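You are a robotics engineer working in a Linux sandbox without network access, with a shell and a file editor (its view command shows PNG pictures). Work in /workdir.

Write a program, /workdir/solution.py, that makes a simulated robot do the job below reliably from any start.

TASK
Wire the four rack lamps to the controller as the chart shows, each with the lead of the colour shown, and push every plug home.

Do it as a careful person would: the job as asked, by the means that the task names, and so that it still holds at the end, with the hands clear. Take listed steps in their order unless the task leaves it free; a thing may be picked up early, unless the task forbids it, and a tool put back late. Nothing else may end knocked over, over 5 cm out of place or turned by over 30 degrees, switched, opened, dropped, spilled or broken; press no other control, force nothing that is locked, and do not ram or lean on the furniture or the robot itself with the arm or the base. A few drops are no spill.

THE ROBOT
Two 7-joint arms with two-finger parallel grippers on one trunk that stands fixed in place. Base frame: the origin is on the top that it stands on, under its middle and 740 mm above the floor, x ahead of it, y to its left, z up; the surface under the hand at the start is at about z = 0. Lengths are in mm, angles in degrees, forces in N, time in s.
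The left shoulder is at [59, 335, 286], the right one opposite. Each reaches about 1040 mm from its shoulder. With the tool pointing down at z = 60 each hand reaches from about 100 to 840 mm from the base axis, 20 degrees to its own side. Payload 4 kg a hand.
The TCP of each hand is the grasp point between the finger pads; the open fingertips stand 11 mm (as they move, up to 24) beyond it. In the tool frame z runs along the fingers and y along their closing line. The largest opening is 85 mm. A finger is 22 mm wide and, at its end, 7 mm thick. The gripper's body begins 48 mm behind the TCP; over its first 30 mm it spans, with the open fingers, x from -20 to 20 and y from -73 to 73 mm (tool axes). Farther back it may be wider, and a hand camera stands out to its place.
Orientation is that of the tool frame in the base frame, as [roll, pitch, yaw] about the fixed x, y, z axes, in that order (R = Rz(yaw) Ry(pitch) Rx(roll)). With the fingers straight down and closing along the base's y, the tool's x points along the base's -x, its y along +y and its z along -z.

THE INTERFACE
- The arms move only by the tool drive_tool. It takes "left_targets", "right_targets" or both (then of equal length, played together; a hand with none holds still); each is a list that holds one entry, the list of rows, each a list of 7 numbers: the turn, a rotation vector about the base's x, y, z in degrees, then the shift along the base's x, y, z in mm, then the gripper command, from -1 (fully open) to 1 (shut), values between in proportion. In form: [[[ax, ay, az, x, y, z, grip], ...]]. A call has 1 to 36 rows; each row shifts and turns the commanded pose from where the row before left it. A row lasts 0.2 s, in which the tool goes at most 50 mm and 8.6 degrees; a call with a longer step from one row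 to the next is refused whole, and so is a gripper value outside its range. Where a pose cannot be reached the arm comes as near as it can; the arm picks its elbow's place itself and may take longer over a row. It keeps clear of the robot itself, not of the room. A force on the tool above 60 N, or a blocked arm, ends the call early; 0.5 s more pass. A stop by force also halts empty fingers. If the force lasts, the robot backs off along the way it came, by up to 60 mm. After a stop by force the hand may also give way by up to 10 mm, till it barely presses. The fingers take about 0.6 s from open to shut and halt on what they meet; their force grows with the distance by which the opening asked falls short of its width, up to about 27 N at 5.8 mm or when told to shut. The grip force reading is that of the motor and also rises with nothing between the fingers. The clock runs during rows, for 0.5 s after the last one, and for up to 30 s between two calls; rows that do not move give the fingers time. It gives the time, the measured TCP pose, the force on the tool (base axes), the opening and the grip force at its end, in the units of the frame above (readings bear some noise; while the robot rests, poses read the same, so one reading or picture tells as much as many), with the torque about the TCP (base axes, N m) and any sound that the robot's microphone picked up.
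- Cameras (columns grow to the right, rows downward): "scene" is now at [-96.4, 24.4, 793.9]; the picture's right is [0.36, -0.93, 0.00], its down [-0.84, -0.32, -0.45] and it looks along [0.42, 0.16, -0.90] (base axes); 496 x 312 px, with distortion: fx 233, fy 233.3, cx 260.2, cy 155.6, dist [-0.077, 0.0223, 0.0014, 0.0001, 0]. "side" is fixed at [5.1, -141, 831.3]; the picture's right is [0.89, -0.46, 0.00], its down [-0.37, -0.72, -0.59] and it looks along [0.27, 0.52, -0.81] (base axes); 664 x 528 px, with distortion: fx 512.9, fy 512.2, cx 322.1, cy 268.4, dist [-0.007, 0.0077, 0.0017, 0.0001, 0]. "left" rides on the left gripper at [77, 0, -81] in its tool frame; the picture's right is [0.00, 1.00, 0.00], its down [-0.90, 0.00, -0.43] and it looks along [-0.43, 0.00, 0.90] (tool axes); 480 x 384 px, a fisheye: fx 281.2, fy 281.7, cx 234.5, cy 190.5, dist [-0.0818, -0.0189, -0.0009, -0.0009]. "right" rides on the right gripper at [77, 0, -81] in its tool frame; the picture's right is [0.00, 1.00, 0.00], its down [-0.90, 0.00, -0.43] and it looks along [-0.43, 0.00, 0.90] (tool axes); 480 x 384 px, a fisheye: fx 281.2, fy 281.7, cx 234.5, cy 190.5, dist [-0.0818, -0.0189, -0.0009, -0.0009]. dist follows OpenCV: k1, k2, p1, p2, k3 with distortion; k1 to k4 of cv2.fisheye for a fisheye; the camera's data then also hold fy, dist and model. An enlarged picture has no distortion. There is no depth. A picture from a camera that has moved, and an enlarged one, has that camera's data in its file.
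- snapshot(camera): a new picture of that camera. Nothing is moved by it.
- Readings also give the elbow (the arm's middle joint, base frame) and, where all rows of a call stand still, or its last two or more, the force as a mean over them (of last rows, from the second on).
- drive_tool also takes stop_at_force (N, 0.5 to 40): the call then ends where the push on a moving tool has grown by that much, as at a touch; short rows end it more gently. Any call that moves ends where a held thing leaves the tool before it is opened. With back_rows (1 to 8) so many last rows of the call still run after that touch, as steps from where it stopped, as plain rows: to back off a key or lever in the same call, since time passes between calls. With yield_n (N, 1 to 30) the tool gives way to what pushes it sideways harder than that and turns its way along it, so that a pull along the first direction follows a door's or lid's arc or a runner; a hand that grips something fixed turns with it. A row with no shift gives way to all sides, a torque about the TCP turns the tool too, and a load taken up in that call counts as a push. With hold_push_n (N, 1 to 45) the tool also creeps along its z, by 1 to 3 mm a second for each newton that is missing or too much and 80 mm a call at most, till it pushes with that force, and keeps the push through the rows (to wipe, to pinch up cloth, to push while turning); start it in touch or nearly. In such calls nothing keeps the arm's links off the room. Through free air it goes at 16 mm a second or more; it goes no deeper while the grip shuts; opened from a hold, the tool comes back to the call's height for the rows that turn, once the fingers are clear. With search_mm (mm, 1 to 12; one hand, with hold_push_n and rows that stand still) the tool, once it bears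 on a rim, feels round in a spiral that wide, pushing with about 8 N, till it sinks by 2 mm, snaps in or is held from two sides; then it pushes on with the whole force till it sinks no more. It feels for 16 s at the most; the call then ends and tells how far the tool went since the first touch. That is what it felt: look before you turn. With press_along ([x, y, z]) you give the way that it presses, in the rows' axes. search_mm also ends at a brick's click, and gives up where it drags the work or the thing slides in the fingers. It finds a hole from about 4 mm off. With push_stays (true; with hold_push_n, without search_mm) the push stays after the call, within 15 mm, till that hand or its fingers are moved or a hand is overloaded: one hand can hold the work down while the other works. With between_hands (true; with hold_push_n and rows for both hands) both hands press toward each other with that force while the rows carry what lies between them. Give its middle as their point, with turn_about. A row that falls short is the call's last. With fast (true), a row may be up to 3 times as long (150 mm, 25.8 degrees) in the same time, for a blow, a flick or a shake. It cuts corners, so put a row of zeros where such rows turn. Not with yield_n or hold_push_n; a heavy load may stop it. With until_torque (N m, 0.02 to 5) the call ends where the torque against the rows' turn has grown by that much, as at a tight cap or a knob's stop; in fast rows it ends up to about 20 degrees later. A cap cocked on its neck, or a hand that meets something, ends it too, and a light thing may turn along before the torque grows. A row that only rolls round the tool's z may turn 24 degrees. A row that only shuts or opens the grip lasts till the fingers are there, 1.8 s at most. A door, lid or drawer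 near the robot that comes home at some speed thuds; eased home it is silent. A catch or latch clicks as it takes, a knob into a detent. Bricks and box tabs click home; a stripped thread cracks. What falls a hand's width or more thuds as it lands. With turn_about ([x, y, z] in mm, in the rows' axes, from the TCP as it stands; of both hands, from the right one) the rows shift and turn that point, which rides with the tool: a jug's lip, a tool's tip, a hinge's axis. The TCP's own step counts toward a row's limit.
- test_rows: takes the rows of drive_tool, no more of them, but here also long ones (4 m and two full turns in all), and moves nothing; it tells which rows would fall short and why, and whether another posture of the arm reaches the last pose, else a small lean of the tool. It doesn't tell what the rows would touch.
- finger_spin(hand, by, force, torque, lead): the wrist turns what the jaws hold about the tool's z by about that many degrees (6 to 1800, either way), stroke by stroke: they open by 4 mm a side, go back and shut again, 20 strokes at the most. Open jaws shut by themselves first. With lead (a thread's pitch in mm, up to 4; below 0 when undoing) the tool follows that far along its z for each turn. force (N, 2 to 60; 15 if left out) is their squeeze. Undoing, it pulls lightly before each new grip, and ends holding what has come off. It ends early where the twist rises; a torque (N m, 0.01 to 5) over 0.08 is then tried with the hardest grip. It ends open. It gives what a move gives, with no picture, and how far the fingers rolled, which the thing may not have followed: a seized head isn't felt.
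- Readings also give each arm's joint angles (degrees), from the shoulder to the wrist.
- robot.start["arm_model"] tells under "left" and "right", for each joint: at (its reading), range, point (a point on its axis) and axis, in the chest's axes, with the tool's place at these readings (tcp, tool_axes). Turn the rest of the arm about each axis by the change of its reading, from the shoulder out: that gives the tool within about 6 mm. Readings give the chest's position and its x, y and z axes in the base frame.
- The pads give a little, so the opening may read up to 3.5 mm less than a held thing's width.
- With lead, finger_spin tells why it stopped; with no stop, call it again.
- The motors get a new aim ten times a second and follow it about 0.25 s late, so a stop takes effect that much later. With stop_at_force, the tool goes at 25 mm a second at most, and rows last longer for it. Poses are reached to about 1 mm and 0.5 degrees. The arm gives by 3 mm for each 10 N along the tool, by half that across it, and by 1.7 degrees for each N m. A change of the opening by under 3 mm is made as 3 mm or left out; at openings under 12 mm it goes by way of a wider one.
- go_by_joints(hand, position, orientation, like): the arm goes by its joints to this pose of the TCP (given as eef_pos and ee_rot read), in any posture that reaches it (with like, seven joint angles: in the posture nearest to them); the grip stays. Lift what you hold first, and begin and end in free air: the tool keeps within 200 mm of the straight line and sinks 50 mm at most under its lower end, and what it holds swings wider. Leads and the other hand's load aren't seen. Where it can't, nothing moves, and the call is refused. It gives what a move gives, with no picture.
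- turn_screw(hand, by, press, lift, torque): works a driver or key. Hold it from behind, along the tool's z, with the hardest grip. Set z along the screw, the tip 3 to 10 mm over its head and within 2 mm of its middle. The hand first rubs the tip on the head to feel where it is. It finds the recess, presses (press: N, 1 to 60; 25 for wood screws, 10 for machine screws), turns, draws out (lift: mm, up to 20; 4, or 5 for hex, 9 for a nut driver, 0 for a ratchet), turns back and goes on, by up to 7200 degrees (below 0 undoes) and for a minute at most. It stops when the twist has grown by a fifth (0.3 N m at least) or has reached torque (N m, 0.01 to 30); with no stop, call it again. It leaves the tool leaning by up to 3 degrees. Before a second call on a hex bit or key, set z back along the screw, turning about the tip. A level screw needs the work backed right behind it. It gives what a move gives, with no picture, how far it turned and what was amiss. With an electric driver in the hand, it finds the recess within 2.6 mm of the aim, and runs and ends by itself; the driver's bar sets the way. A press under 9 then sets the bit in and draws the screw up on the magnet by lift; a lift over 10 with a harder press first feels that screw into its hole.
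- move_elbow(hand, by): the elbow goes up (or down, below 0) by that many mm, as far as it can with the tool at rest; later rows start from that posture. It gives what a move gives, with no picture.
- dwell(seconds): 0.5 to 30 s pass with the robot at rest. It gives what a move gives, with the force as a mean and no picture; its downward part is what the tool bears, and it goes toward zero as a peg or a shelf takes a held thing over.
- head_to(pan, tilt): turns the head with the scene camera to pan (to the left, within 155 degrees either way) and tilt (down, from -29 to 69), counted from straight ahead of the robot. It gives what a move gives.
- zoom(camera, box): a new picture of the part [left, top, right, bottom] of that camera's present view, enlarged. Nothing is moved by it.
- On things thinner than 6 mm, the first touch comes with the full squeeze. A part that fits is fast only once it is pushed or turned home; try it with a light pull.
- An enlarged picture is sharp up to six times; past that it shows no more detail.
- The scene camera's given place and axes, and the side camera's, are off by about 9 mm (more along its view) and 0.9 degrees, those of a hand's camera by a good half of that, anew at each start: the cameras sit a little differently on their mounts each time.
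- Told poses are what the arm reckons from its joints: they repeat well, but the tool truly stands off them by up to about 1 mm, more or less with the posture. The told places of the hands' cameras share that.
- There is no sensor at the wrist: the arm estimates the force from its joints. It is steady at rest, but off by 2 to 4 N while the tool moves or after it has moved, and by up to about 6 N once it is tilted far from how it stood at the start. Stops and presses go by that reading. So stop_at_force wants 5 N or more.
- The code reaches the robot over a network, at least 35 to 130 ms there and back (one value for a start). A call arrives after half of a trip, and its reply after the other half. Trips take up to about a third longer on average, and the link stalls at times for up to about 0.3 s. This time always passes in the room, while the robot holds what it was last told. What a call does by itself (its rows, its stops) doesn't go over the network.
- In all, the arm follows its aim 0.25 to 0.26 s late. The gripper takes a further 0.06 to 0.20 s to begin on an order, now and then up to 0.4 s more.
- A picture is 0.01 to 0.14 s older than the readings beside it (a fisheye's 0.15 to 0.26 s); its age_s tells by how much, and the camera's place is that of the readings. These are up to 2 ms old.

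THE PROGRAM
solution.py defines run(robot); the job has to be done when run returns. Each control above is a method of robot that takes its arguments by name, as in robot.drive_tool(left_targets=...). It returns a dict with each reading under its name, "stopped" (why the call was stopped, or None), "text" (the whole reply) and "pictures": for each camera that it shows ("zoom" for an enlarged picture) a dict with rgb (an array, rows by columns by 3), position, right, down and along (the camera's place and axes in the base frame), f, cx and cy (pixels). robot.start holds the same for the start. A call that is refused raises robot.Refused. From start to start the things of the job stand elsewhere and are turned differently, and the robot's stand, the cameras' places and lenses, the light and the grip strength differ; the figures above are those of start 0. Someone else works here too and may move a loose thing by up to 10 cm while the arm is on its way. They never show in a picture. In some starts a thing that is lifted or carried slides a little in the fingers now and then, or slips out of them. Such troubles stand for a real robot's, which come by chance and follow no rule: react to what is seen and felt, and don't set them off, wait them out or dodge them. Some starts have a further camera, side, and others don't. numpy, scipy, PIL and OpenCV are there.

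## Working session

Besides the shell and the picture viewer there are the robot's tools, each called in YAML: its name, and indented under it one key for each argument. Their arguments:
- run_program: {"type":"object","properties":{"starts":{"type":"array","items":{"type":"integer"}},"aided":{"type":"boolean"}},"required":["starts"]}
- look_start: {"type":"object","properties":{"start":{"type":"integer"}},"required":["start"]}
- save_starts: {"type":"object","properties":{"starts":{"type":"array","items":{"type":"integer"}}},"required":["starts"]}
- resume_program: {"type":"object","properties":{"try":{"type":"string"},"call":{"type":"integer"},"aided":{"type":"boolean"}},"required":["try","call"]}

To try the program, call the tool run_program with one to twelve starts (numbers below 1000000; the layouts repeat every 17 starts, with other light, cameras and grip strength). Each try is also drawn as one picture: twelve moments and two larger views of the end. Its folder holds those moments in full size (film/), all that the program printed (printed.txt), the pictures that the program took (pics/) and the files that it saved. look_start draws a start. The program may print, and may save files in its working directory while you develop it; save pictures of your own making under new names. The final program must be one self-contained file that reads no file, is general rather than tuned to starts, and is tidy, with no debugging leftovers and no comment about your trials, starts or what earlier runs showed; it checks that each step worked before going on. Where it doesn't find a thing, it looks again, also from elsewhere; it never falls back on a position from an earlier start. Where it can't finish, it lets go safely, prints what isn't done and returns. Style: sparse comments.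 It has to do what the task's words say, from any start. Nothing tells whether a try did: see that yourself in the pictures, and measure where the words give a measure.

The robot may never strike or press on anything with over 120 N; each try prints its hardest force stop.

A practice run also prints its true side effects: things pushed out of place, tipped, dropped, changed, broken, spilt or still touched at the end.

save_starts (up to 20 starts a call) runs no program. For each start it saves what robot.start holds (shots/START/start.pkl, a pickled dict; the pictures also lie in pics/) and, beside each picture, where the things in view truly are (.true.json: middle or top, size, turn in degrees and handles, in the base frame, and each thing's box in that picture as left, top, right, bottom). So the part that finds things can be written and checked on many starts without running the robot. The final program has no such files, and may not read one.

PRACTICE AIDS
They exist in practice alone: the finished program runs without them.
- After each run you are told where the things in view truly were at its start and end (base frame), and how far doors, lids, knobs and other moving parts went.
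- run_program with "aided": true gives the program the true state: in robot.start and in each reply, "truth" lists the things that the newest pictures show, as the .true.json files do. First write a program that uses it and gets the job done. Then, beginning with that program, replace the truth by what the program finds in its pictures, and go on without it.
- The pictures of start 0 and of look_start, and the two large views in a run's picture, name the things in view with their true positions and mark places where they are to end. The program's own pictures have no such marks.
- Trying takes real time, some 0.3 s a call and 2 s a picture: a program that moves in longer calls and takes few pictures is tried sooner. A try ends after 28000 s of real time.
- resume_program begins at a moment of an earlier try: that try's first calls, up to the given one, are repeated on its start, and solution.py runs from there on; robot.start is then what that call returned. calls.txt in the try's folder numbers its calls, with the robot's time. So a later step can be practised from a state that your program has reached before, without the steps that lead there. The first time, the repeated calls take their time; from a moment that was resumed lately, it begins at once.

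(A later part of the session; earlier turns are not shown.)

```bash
        cords = min((sight.read(clutter, swept(middle, width, opening)) > 0.3).mean() / 0.04, 1.0)
        for (tilt, lean, attitude), floor in itertools.product(ATTITUDES, (1.5, 5.2)):
            R = plug.pose.R @ attitude
            depth = max(18.5, (floor - 0.08 * abs(lean) + tip_drop(R, opening) - middle.p[2]) / -R[2, 2])
            cost = awkward + ((31 - opening) / 9) ** 2 + abs(tilt - 12) / 8 + (lean / 10) ** 2
            cost += max(depth - 21, 0) ** 2 / 8 + cords * (2 if floor > 5 else 14)
            if depth < DEEPEST - 0.5 - (BODY[1] - width):
                hand = Pose(middle.p - R[:, 2] * depth, R)
                options.append((cost, along, tilt, lean, depth, hand, width, opening, pluggable))
    taken = set()
    for cost, along, tilt, lean, depth, hand, width, opening, pluggable in sorted(options, key=lambda o: o[0]):
        kind = (tilt, lean, 0 if pluggable else along)
        if kind not in taken:
            grasp = Grasp(hand, plug_in_hand(along, tilt, depth), width, opening, cost, 0.0, pluggable)
            if fits(room, grasp, boxes):
                taken.add(kind)
                yield grasp


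def pinches(room, sight, frame, behind, boxes):
    """The best way to pinch a cord at a frame, for either heading of the hand."""
    width = 2 * CORD_RADIUS + (1.5 if behind < TAIL + 15 else 0)
    costs = {opening: 2 + behind / 30 + (20 - opening) / 6 + 100 * (sight.read(sight.leads, swept(frame, width, opening)) > 0.3).mean()
             for opening in (20, 11)}
    for backwards in (0, 180):
        options = []
        for (opening, cost), lean, tilt in itertools.product(costs.items(), (0, -9, 9), (0, 15)):
            R = hand_axes(frame.heading + backwards, tilt, lean)
            hand = Pose(frame.p - R[:, 2] * (tip_drop(R, 6) - frame.p[2]) / -R[2, 2], R)
            options.append(Grasp(hand, hand.inverse() @ frame, width, opening, cost + tilt / 15 + abs(lean) / 4, behind))
        yield from itertools.islice((g for g in sorted(options, key=lambda g: g.cost) if fits(room, g, boxes)), 1)
EOF
cat > src/g_job.py <<'EOF'
# ---------------------------------------------------------------- the bench

@dataclass
class Plan:
    """An arm takes a plug or its cord through the goals: into a socket, or to a better place."""
    cost: float
    arm: Arm
    grasp: Grasp
    goals: list
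    socket: Socket = None


class Planner(Station):
    """Finds the loose plugs and decides what to do with them."""

    def __init__(self, robot):
        super().__init__(robot)
        self.plugs, self.sights = [], []
        self.tried, self.ghosts = [], []
        self.setbacks = collections.Counter()

    def open_sockets(self, colour):
        return sorted((s for s in self.sockets if s.colour == colour and not s.plugged), key=lambda s: not s.framed)

    def sight(self, arm, points):
        if arm.side not in self.bench:
            self.bench[arm.side] = bench_colour(next(View(picture) for a, picture, _, _ in self.sightings if a is arm))
        return Sight(arm.look(points), self.bench[arm.side])

    def add_sight(self, sight):
        for socket in self.sockets:
            if socket.plugged:
                sight.hide(socket.colour, socket.home)
        self.sights.append(sight)

    def best_sight(self, points):
        return next((s for s in self.sights[::-1] if s.view.sees(points).all()), self.sights[0])

    def obstacles(self, near, but=None):
        """Boxes round the plugs near a place, and round the cords that stand out from the sockets."""
        boxes = [box for p in self.plugs if p is not but and p.score for box in p.boxes()]
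        boxes += [(s.home.ahead(-20), np.array([34.0, 8.5, 8.0])) for s in self.sockets if s.plugged]
        return [box for box in boxes if np.linalg.norm(box[0].p - near) < 130]

    # ---- finding

    def find_plugs(self):
        """Looks for the loose plugs. Tells whether all of them show clearly."""
        room = self.room
        self.sights, self.plugs = [], []
        view = self.head.top_view((room.front - 400, room.middle - 480), (room.front + 60, room.middle + 480))
        self.add_sight(Sight(view, self.bench["head"]))
        for colour in filter(self.open_sockets, COLOURS):
            found = [p for p in self.sights[0].plugs(colour) if room.clearance(p.pose.p[None]) > 0
                     and (p.score > 0.75 or all(np.linalg.norm(p.pose.p - ghost) > 12 for ghost in self.ghosts))]
            self.plugs += found[:len(self.open_sockets(colour))]
        log("PLUGS", [(p.colour[0], *desc(p.pose)[[0, 1, 3]].round().astype(int).tolist(), round(p.score, 2)) for p in self.plugs])  #D
        return sum(p.score > 0.7 for p in self.plugs) == sum(not s.plugged for s in self.sockets)

    def hidden_plug(self, colour):
        """The place where a lead's cord leads out of sight, after a look with the head turned."""
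        self.head.turn_to(0.7 * heading_of([450, self.room.middle]) + (-1) ** self.setbacks[colour] * 20, 66)
        self.find_plugs()
        self.face_bench()
        ends = [p for p in self.plugs if p.colour == colour]
        if not ends:
            taken = [s.home.p for s in self.sockets if s.colour == colour and s.plugged]
            ends = [Plug(colour, end.ahead(TAIL), 0.0) for end in self.sights[0].cord_ends(colour, self.setbacks[colour])]
            ends.sort(key=lambda end: -sum(np.linalg.norm(end.pose.p - place) for place in taken))
        if not ends:
            raise Trouble(f"the {colour} lead is not to be seen")
        return ends[0]

    def look_closer(self, arm, plug, grasp):
        """Looks at what is to be gripped with the hand's camera, and corrects the poses of the plugs there."""
        sight = self.sight(arm, box_corners(Pose((grasp.hand @ grasp.held).p, arm.aim.R), [55, 55, 0]))
        self.add_sight(sight)
        for other in sorted({plug, *self.plugs}, key=lambda p: p is not plug):
            if sight.view.sees(box_corners(other.pose, [TAIL, 10, 0])).all():
                pose = sight.locate(other, 9, 24) or other is plug and sight.locate(other, 22, 180)
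                if pose and (other is plug or np.linalg.norm(pose.p - plug.pose.p) > 11):
                    other.pose, other.score = pose, 1.0
                elif other is plug and plug.score:
                    self.ghosts.append(plug.pose.p)
                    plug.score = 0.0
        self.plugs = [p for p in self.plugs if p is plug or np.linalg.norm(p.pose.p - plug.pose.p) > 11]

    # ---- choosing

    def next_lead(self):
        """A lead that is begun comes first; then one that lies on top, can be gripped, and lies far back."""
        finished = [colour for colour in COLOURS if not self.open_sockets(colour)]

        def urgency(colour):
            plugs = [p for p in self.plugs if p.colour == colour]
            return (self.setbacks[colour] // 4, len(self.open_sockets(colour)), self.sights[0].pieces(colour, finished) > 1,
                    not any(self.side_grasps(p, True, 1) for p in plugs), -max((p.pose.p[0] for p in plugs), default=0))

        return min(filter(self.open_sockets, COLOURS), key=urgency)

    def side_grasps(self, plug, pluggable_only, count):
        sight = self.best_sight(box_corners(plug.pose, [TAIL, 20, 0]))
        grasps = body_grasps(self.room, plug, sight, self.obstacles(plug.pose.p, plug), pluggable_only)
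        return list(itertools.islice(grasps, count if plug.score else 0))

    def cord_grasps(self, plug):
        start = Pose(plug.pose.ahead(-TAIL).p, axes(plug.pose.heading))
        frames = self.best_sight(box_corners(start.ahead(-10), [14, 10, 0])).follow_cord(plug.colour, start, 19)
        frames += self.sights[0].follow_cord(plug.colour, frames[-1], 320)[1:]
        grasps = []
        for k, frame in list(enumerate(frames))[2::2]:
            sight = self.best_sight(box_corners(frame, [16, 20, 0]))
            frame, seen = sight.centre_on_cord(plug.colour, frame, 3.0 if sight is self.sights[0] else 8.0)
            if seen > 0.45:
                grasps += pinches(self.room, sight, frame, TAIL + k * CORD_STEP, self.obstacles(frame.p))
        return grasps

    def doubt(self, grasp):
        """The cost of a grasp, raised where a like one has been tried already."""
        distances = np.linalg.norm(np.reshape(self.tried, (-1, 3)) - (grasp.hand @ grasp.held).p, axis=1)
        return grasp.cost + 6 * np.exp(-(distances / 18) ** 2).sum()

    def way_in(self, socket):
        return [socket.plug_at(-35).at_height(CARRY_HEIGHT), socket.plug_at(-14), socket.home]

    def carry_way(self, grasp, goals):
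        """The hand's way from a grasp: out, up, across to the held thing's first goal, and through the others."""
        out = grasp.hand.shifted(-grasp.hand.R[:, 2] * 18)
        thing = out @ grasp.held
        lifted = Pose(np.array([min(thing.p[0], self.room.front - 62), thing.p[1], goals[0].p[2]]), thing.R)
        return [out, grasp.upright_at(lifted), grasp.upright_at(goals[0])] + [g @ grasp.held.inverse() for g in goals[1:]]

    def is_clear(self, way, opening=15):
        points = [pose.to_world(hand_outline(opening)) for pose in between(way[0], way[1:], 25.0, 15.0)]
        return self.room.clearance(np.vstack(points)) > 2.5

    def can_go_on(self, arm, way):
        """The cost of the way from where the arm now hovers, if it is near."""
        near = arm.is_at(way[0], 70, 45) and self.is_clear([arm.aim, way[0]], arm.opening)
        return arm.way_cost(way) if near else NO_WAY

    def choose(self, options, limit):
        """The option that costs least, with the arm's strain counted in."""
        best, tests = None, 0
        for plan in sorted(options, key=lambda option: option.cost):
            if plan.cost > limit - 1 or tests > 40:
                break
            way = plan.grasp.approach + self.carry_way(plan.grasp, plan.goals)
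            if plan.arm.spans(way) and self.is_clear(way[3:]):
                tests += 1
                strain = self.can_go_on(plan.arm, way)
                if strain > 8:
                    strain = min(strain, plan.arm.least_cost(way) + 2)
                if plan.cost + strain < limit:
                    plan.cost = limit = plan.cost + strain
                    best = plan
        return best

    def effort(self, arm, grasp):
        """The cost of a grasp for an arm; one that hovers there already is preferred."""
        if arm.is_at(grasp.approach[0], 16, 16):
            return self.doubt(grasp)
        return self.doubt(grasp) + (1.5 if arm in self.working else 2.5)

    def plan_plugging(self, plugs):
        grasps = [(plug, grasp) for plug in plugs for grasp in self.side_grasps(plug, True, 20)]
        for socket in self.open_sockets(plugs[0].colour):
            options = [Plan(self.effort(arm, grasp) + (self.room.front - plug.pose.p[0]) / 40 * (len(plugs) > 1),
                            arm, grasp, self.way_in(socket), socket) for plug, grasp in grasps for arm in self.arms]
            plan = self.choose(options, 34)
            if plan:
                return next(plug for plug, grasp in grasps if grasp is plan.grasp), plan
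        return None

    def plan_moving(self, plugs):
        options = []
        for plug, arm in itertools.product(plugs, self.arms):
            if arm is self.arms[0]:
                grasps = self.side_grasps(plug, False, 40) + self.cord_grasps(plug)
            within = sorted((g for g in grasps if arm.spans(g.approach)), key=lambda g: self.effort(arm, g))
            options += [(plug, Plan(self.effort(arm, grasp) + cost, arm, grasp, goals))
                        for grasp in within[:24] for cost, goals in self.destinations(arm, plug, grasp)]
        plan = self.choose([plan for _, plan in options], 90)
        return next((option for option in options if option[1] is plan), None)

    def destinations(self, arm, plug, grasp, count=2):
        """Goals that leave the plug in the open and within reach of a hand that can plug it in, with their costs."""
        room, start, top = self.room, grasp.hand @ grasp.held, self.sights[0]
        places = patch(np.arange(150, room.front - 94, 16.0), room.middle + np.arange(-330, 331, 16.0), BODY[2] / 2)
        if grasp.behind > STIFF_LENGTH:
            headings = heading_of(plug.pose.p - places)
        else:
            headings = np.repeat(start.heading + np.arange(-80, 81, 40), len(places))
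            places = np.tile(places, (5, 1))
        ways, distance = direction(headings), np.linalg.norm(places - plug.pose.p, axis=1)
        ends = places - ways * grasp.behind
        crowding = top.read(top.crowding(plug.colour), places[:, None] + ways[:, None] * np.array([[-25], [0], [20]]))
        cost = distance / 70 + 45 * crowding.mean(axis=1) + np.abs(wrap(headings - start.heading)) / 35
        for other in self.plugs:
            if other is not plug and other.colour == plug.colour:
                cost += 6 * np.exp(-(np.linalg.norm(places - other.pose.p, axis=1) / 80) ** 2)
        for spot in self.tried:
            cost += 3 * np.exp(-(np.linalg.norm(places - spot, axis=1) / 40) ** 2)
        wrists = places - 55 * ways + 325 * UP
        good = (distance > 55) & (ends[:, 0] > 120) & (ends[:, 0] < room.front - 70) & arm.reaches(ends + 335 * UP)
        good &= np.any([a.reaches(wrists) & a.reaches(places + 335 * UP) for a in self.plugging_arms(plug.colour)], axis=0)
        for socket in self.sockets:
            if socket.colour == plug.colour and socket.plugged:
                good &= np.linalg.norm(ends - socket.home.p, axis=1) < 450 - grasp.behind
        found = []
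        while good.any() and len(found) < count:
            k = np.argmin(np.where(good, cost, np.inf))
            good &= np.linalg.norm(places - places[k], axis=1) > 70
            end = Pose(ends[k], axes(headings[k])).at_height(min(start.p[2], BODY[2] / 2) + 2)
            found.append((cost[k], [end.at_height(28 if grasp.behind > STIFF_LENGTH else 60), end]))
        return found

    def plugging_arms(self, colour):
        held = plug_in_hand(-5, 6, 20).inverse()
        return [arm for arm in self.arms if any(arm.spans([s.home @ held]) for s in self.open_sockets(colour))] or self.arms

    def plan(self, plugs):
        """Which of a lead's plugs to take, and how: into a socket if that can be done, else into the open."""
        choice = self.plan_plugging(plugs) or self.plan_moving(plugs)
        if not choice:
            raise Trouble(f"the {plugs[0].colour} lead cannot be taken anywhere")
        log("PLAN", choice[0].colour, choice[1].socket or "move", choice[1].arm.side, "cost %.1f %.1f" % (choice[1].cost, choice[1].grasp.cost), "behind", choice[1].grasp.behind, "held", choice[1].grasp.held.p.round(), "open", choice[1].grasp.opening, desc(choice[1].grasp.hand).round(), "" if choice[1].socket else desc(choice[1].goals[-1].ahead(choice[1].grasp.behind))[[0, 1, 3]].round())  #D
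        return choice


# ---------------------------------------------------------------- the job

class Job(Planner):
    def wire(self):
        for _ in range(60):
            try:
                if all(s.plugged for s in self.sockets):
                    self.check_all()
                    if all(s.plugged for s in self.sockets):
                        return
                self.work_on_next_lead()
            except Trouble as trouble:
                print(f"Trying again: {trouble}.")
                self.let_go()

    def work_on_next_lead(self):
        clear = self.find_plugs()
        colour = self.next_lead()
        plugs = [p for p in self.plugs if p.colour == colour]
        choice = clear and self.plan_plugging(plugs)
        if not choice and self.working:
            self.use()
            self.find_plugs()
            colour = self.next_lead()
            plugs = [p for p in self.plugs if p.colour == colour]
        self.setbacks[colour] += 1
        log("LEAD", colour, self.setbacks[colour])  #D
        plug, plan = self.approach(*(choice or self.plan(plugs or [self.hidden_plug(colour)])))
        self.tried.append((plan.grasp.hand @ plan.grasp.held).p)
        self.grip(plan.arm, plan.grasp)
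        way = self.carry_way(plan.grasp, plan.goals)
        if not plan.socket:
            self.carry(plan.arm, way[:-1])
            return self.lay_down(plan.arm, way[-1])
        self.carry(plan.arm, way[:-1])
        try:
            self.plug_in(plan.arm, plan.socket, plan.grasp.held)
        except Trouble:
            self.set_aside(plan.arm, plug, plan.grasp)
            raise
        self.setbacks[colour], self.tried = 0, []
        self.check(plan.arm, plan.socket)
        plan.arm.rise()

    # ---- taking and moving

    def approach(self, plug, plan):
        """Hovers over the grasp and plans anew from a close look, till the plan holds."""
        for _ in range(5):
            arm, way = plan.arm, plan.grasp.approach + self.carry_way(plan.grasp, plan.goals)
            self.use(arm)
            arm.opening = plan.grasp.opening
            if self.can_go_on(arm, way) < 12:
                arm.go(way[0], rest=2)
            else:
                arm.travel(way)
            was_seen = plug.score
            self.look_closer(arm, plug, plan.grasp)
            if was_seen and not plug.score and self.setbacks[plug.colour] % 3:
                raise Trouble(f"the {plug.colour} plug is not where it was")
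            plug, plan = self.plan([plug])
            way = plan.grasp.approach + self.carry_way(plan.grasp, plan.goals)
            if plan.arm is arm and arm.is_at(way[0], 16, 16) and self.can_go_on(arm, way) < 30:
                return plug, plan
        self.tried.append((plan.grasp.hand @ plan.grasp.held).p)
        raise Trouble(f"no grasp of the {plug.colour} lead stands up to a close look")

    def grip(self, arm, grasp):
        """Goes down and shuts the fingers, and notes where the thing then is between them."""
        thing = grasp.hand @ grasp.held
        arm.opening = grasp.opening
        arm.settle(grasp.approach[1])
        if not arm.move(grasp.hand, step=4, stop_at_force=9):
            arm.move(arm.aim.shifted(-arm.aim.R[:, 2] * 1.5))
        if arm.pose.to_local(thing.p)[2] > DEEPEST + 1:
            raise Trouble("the fingers met something on their way down")
        arm.set_gap(0)
        log("  grip gap", arm.gap, self.link.state[arm.side + "_finger_force"], (arm.pose.to_local(thing.p) - grasp.held.p).round(1))  #D
        if not max(grasp.width - 4, 0.7) < arm.gap < grasp.width + 2.3:
            arm.set_gap(max(grasp.opening, arm.gap + 4))
            raise Trouble("the fingers did not close on what they should")
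        grasp.held = Pose(arm.pose.to_local(thing.p) * [1, 0, 1], grasp.held.R)

    def carry(self, arm, targets):
        """Moves what the hand holds, and stops if the lead pulls back."""
        poses = between(arm.aim, targets, 8.0, 7.0)
        for _ in range(3):
            done = arm.play(poses, stop_at_force=10)
            if arm.gap < 0.7:
                raise Trouble("the lead slipped out of the fingers")
            if done:
                return
            reached = int(np.argmin([np.linalg.norm(pose.p - arm.aim.p) for pose in poses]))
            if reached < 3:
                break
            poses = poses[reached:]
        raise Trouble("the lead caught on something")

    def lay_down(self, arm, target):
        arm.move(target, step=5.0, stop_at_force=8)
        arm.set_gap(max(arm.gap + 11, 20))
        arm.rise()

    def set_aside(self, arm, plug, grasp):
        """Lays down a plug that did not go in, where it can be gripped afresh."""
        if arm.opening == 0 and arm.move(arm.aim.shifted(-35 * self.boxes[2].pose.R[:, 0]), step=5.0, stop_at_force=25):
            grasp.hand = arm.aim
            plug.pose = arm.aim @ grasp.held
            for _, goals in self.destinations(arm, plug, grasp, 4):
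                way = self.carry_way(grasp, [goals[0].at_height(CARRY_HEIGHT), goals[1]])
                if arm.way_cost(way) < NO_WAY / 2:
                    self.carry(arm, way[:-1])
                    return self.lay_down(arm, way[-1])

    def let_go(self):
        """Lays down whatever a hand holds and lifts the hand clear."""
        for arm in self.working:
            with contextlib.suppress(Trouble):
                if arm.opening == 0 and arm.gap > 0.7:
                    place = np.array([min(arm.aim.p[0], self.room.front - 90), arm.aim.p[1], arm.aim.p[2]])
                    if arm.move(Pose(place, arm.aim.R), stop_at_force=10):
                        arm.move(arm.aim.at_height(tip_drop(arm.aim.R, 26) + 4), stop_at_force=8)
                if arm.opening == 0:
                    arm.set_gap(26)
                arm.rise()

    # ---- plugging in

    def plug_in(self, arm, socket, gripped):
        for aside in (0, 2, -2):
            held, mouth = self.line_up(arm, socket, gripped)
            if self.push_home(arm, mouth.shifted(aside * UP), held):
                arm.set_gap(31)
                socket.plugged = True
                return arm.go(arm.aim.shifted(-arm.aim.R[:, 2] * 40), rest=2)
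        raise Trouble(f"the {socket.colour} plug does not go into {socket}")

    def line_up(self, arm, socket, gripped):
        """Brings the held plug before the socket and looks. Gives its pose in the hand and the mouth's pose."""
        arm.go(socket.plug_at(-11) @ gripped.inverse(), step=4.0, rest=2)
        expected = arm.pose @ gripped
        sight = self.sight(arm, np.vstack([box_corners(expected, [36, 14, 10]), box_corners(socket.pose, [0, 16, 14])]))
        pose, support = fit_plug(sight.view, sight.shares[socket.colour], expected, [2, 0.8, 1.3, 0.05, 3, 0.3], gripped=True)
        slide = expected.inverse() @ pose
        log("  held", desc(slide), round(support, 2), "gap", arm.gap)  #D
        mouth, pixel = socket.pose, sight_socket(sight.view, socket.pose, socket.framed, (3, 3))
        if pixel is not None:
            ray = sight.view.rays(pixel)
            mouth = Pose(sight.view.pose.p + ray * ((mouth.p - sight.view.pose.p) @ ray), mouth.R)
        log("  mouth", pixel is not None, (mouth.p - socket.pose.p).round(2))  #D
        held = gripped @ slide
        home = mouth.ahead(NOSE[0] - TIP) @ held.inverse()
        if (support < 0.55 or np.linalg.norm(slide.p) > 5 or abs(slide.pitch) > 10
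                or self.room.clearance(home.to_world(hand_outline(15))) < 0.5):
            raise Trouble(f"the {socket.colour} plug has slid in the fingers")
        return held, mouth

    def push_home(self, arm, mouth, held):
        """Works the plug in with a gentle wiggle, giving way to side forces. Tells whether it went home."""
        def hand_at(depth, aside=(0, 0), rock=(0, 0)):
            return (mouth @ Pose(np.r_[depth - 3, aside], axes(*rock))).ahead(3 - TIP) @ held.inverse()

        arm.settle(hand_at(-3))
        rest, heard = arm.force, len(self.link.heard)
        asked, aside, stalls, depth, snapped = 3.0, np.zeros(2), 0, -3.0, False
        circle = np.array([(1, 0), (0, 1), (-1, 0), (0, -1), (0, 0)])
        while stalls < 6 and asked < 38 and not snapped:
            shake = 1.5 + 0.4 * stalls if depth < 4 else 0.7
            rock = np.array([1.5 + 0.3 * stalls, 3.0 + 1.2 * stalls]) * (depth > 4)
            arm.play([hand_at(asked, aside + shake * c, rock * c) for c in circle for _ in range(1 + (stalls > 0))])
            if arm.gap < 0.7:
                raise Trouble("the plug slipped out of the fingers")
            force = (arm.force - rest) @ mouth.R
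            depth = mouth.to_local((arm.pose @ held).ahead(TIP).p)[0]
            snapped = any("snap" in sound for sound in self.link.heard[heard:])
            wanted = 8 if depth < 2.5 else 19 + 1.5 * stalls
            stalls += -force[0] > wanted - 3
            asked += np.clip((wanted + force[0]) / 1.4, -4, 4)
            aside = np.clip(aside + 0.3 * force[1:], -5, 5)
            log("    push", round(depth, 1), force.round(0), stalls, snapped)  #D
        arm.move(hand_at(depth + 2, aside / 2), step=4.0)
        return snapped or depth > NOSE[0] - 0.5

    def check(self, arm, socket):
        """Looks whether a socket's plug sits right against the face, and plugs it in afresh if it does not."""
        for again in (True, True, False):
            sight = self.sight(arm, box_corners(socket.home, [36, 20, 15]))
            fits_found = [fit_plug(sight.view, sight.shares[socket.colour], socket.home, [8, 0.7, 0.3, 1, 1.2, 2], socket.plug_at(depth))
                          for depth in (NOSE[0], 8.0, 3.0)]
            pose, support = max(fits_found, key=lambda fit: fit[1])
            short = -socket.home.to_local(pose.p)[0]
            log("  check", socket, desc(socket.home.inverse() @ pose), round(support, 2))  #D
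            socket.plugged = support > 0.35 and short < 1.6
            if socket.plugged or support <= 0.35 or not again:
                return
            held = plug_in_hand(-7, 8, 20)
            grasp = Grasp(socket.home.ahead(-short) @ held.inverse(), held, BODY[1], 31, 0.0)
            self.grip(arm, grasp)
            self.plug_in(arm, socket, grasp.held)

    def check_all(self):
        """Looks at every plug once more, as later work may have pulled at it."""
        held = plug_in_hand(-7, 8, 60)
        for socket in sorted(self.sockets, key=lambda s: s.pose.p[1]):
            way = [socket.home @ held.inverse(), socket.plug_at(-11) @ plug_in_hand(-7, 8, 20).inverse()]
            arm = min(self.arms, key=lambda a: a.least_cost(way) + (0 if a in self.working else 5))
            self.use(arm)
            arm.opening = 31
            arm.travel(way)
            self.check(arm, socket)

    def finish(self):
        self.let_go()
        with contextlib.suppress(Trouble):
            self.use()
        for socket in self.sockets:
            if not socket.plugged:
                print(f"Not done: no {socket.colour or 'matching'} plug is home in {socket}.")


def run(robot):
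    job = Job(robot)
    try:
        job.survey()
        log("SURVEY", [(s.colour[0], *s.pose.p.round(1).tolist()) for s in job.sockets], [a.mount_error.round(1) for a in job.arms])  #D
        job.wire()
    except Trouble as trouble:
        print(f"The job is not done: {trouble}.")
    job.finish()
EOF
python - <<'EOF'
s=open('/workdir/src/d_plugs.py').read()
s=s.replace('''    def pieces(self''','''    @functools.cache
    def crowding(self, colour):
        """How thickly leads lie about each pixel of a top view; the given one counts less, as it will move."""
        return cv2.blur((self.leads > 0.3) - np.float32(0.5) * (self.shares[colour] > 0.3), (49, 49))

    def pieces(self''')
open('/workdir/src/d_plugs.py','w').write(s)
EOF
./build.sh; cat t8.py | head -60
```

```text
1772 lines
import lib
from lib import *
import time
lib.log=print; lib.desc=desc
from tr import start
YC={0:305,3:55,4:105,8:5,12:5,13:5}
ERR={0:[ 4.13,1,-3.14,-0.36,0.63,-0.8],3:[1.86,0.04,5.01,0,.12,-.05],4:[2.47,-3.35,4.93,.98,.05,.24],8:[1.28,-5.12,-6.66,1.32,-.38,.75],12:[2.22,-1.36,3.67,.32,.56,.23],13:[3.08,-2.34,-18.17,.64,.38,-1.52]}
class Stop(Exception): pass
for s in YC:
    D=loadrun(f'007_start{s}'); yc=YC[s]
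    class R: Refused=Exception
    R.start=start(s); J=Job(R); J.find_row()
    for b,y in zip(J.boxes,(325,200,0,-205,-330)): b.pose=Pose(np.array([420.5,yc+y,45]),np.eye(3))
    J.fill_room(0.); J.bench['head']=bench_colour(View(D[2]['picture']))
    for k,c in zip(J.sockets,'blue red red yellow blue green yellow green'.split()): k.colour=c
    J.head.look=lambda pts,m=0: View(D[3 if np.mean(pts,0)[1]>yc+50 else 4 if np.mean(pts,0)[1]<yc-50 else 2]['picture'],np.array(ERR[s]))
    def use(a): raise Stop
    J.use=use
    print('=====',s); t=time.time(); J.find_plugs(); print(time.time()-t)
    for c in COLOURS:
        t=time.time(); K=J.plugs; J.plugs=[p for p in K if p.colour==c]
        try: J.work_on_next_lead()
        except Stop: pass
        except Trouble as e: print('TROUBLE',e)
        J.plugs=K; print('   time',round(time.time()-t,1))
```

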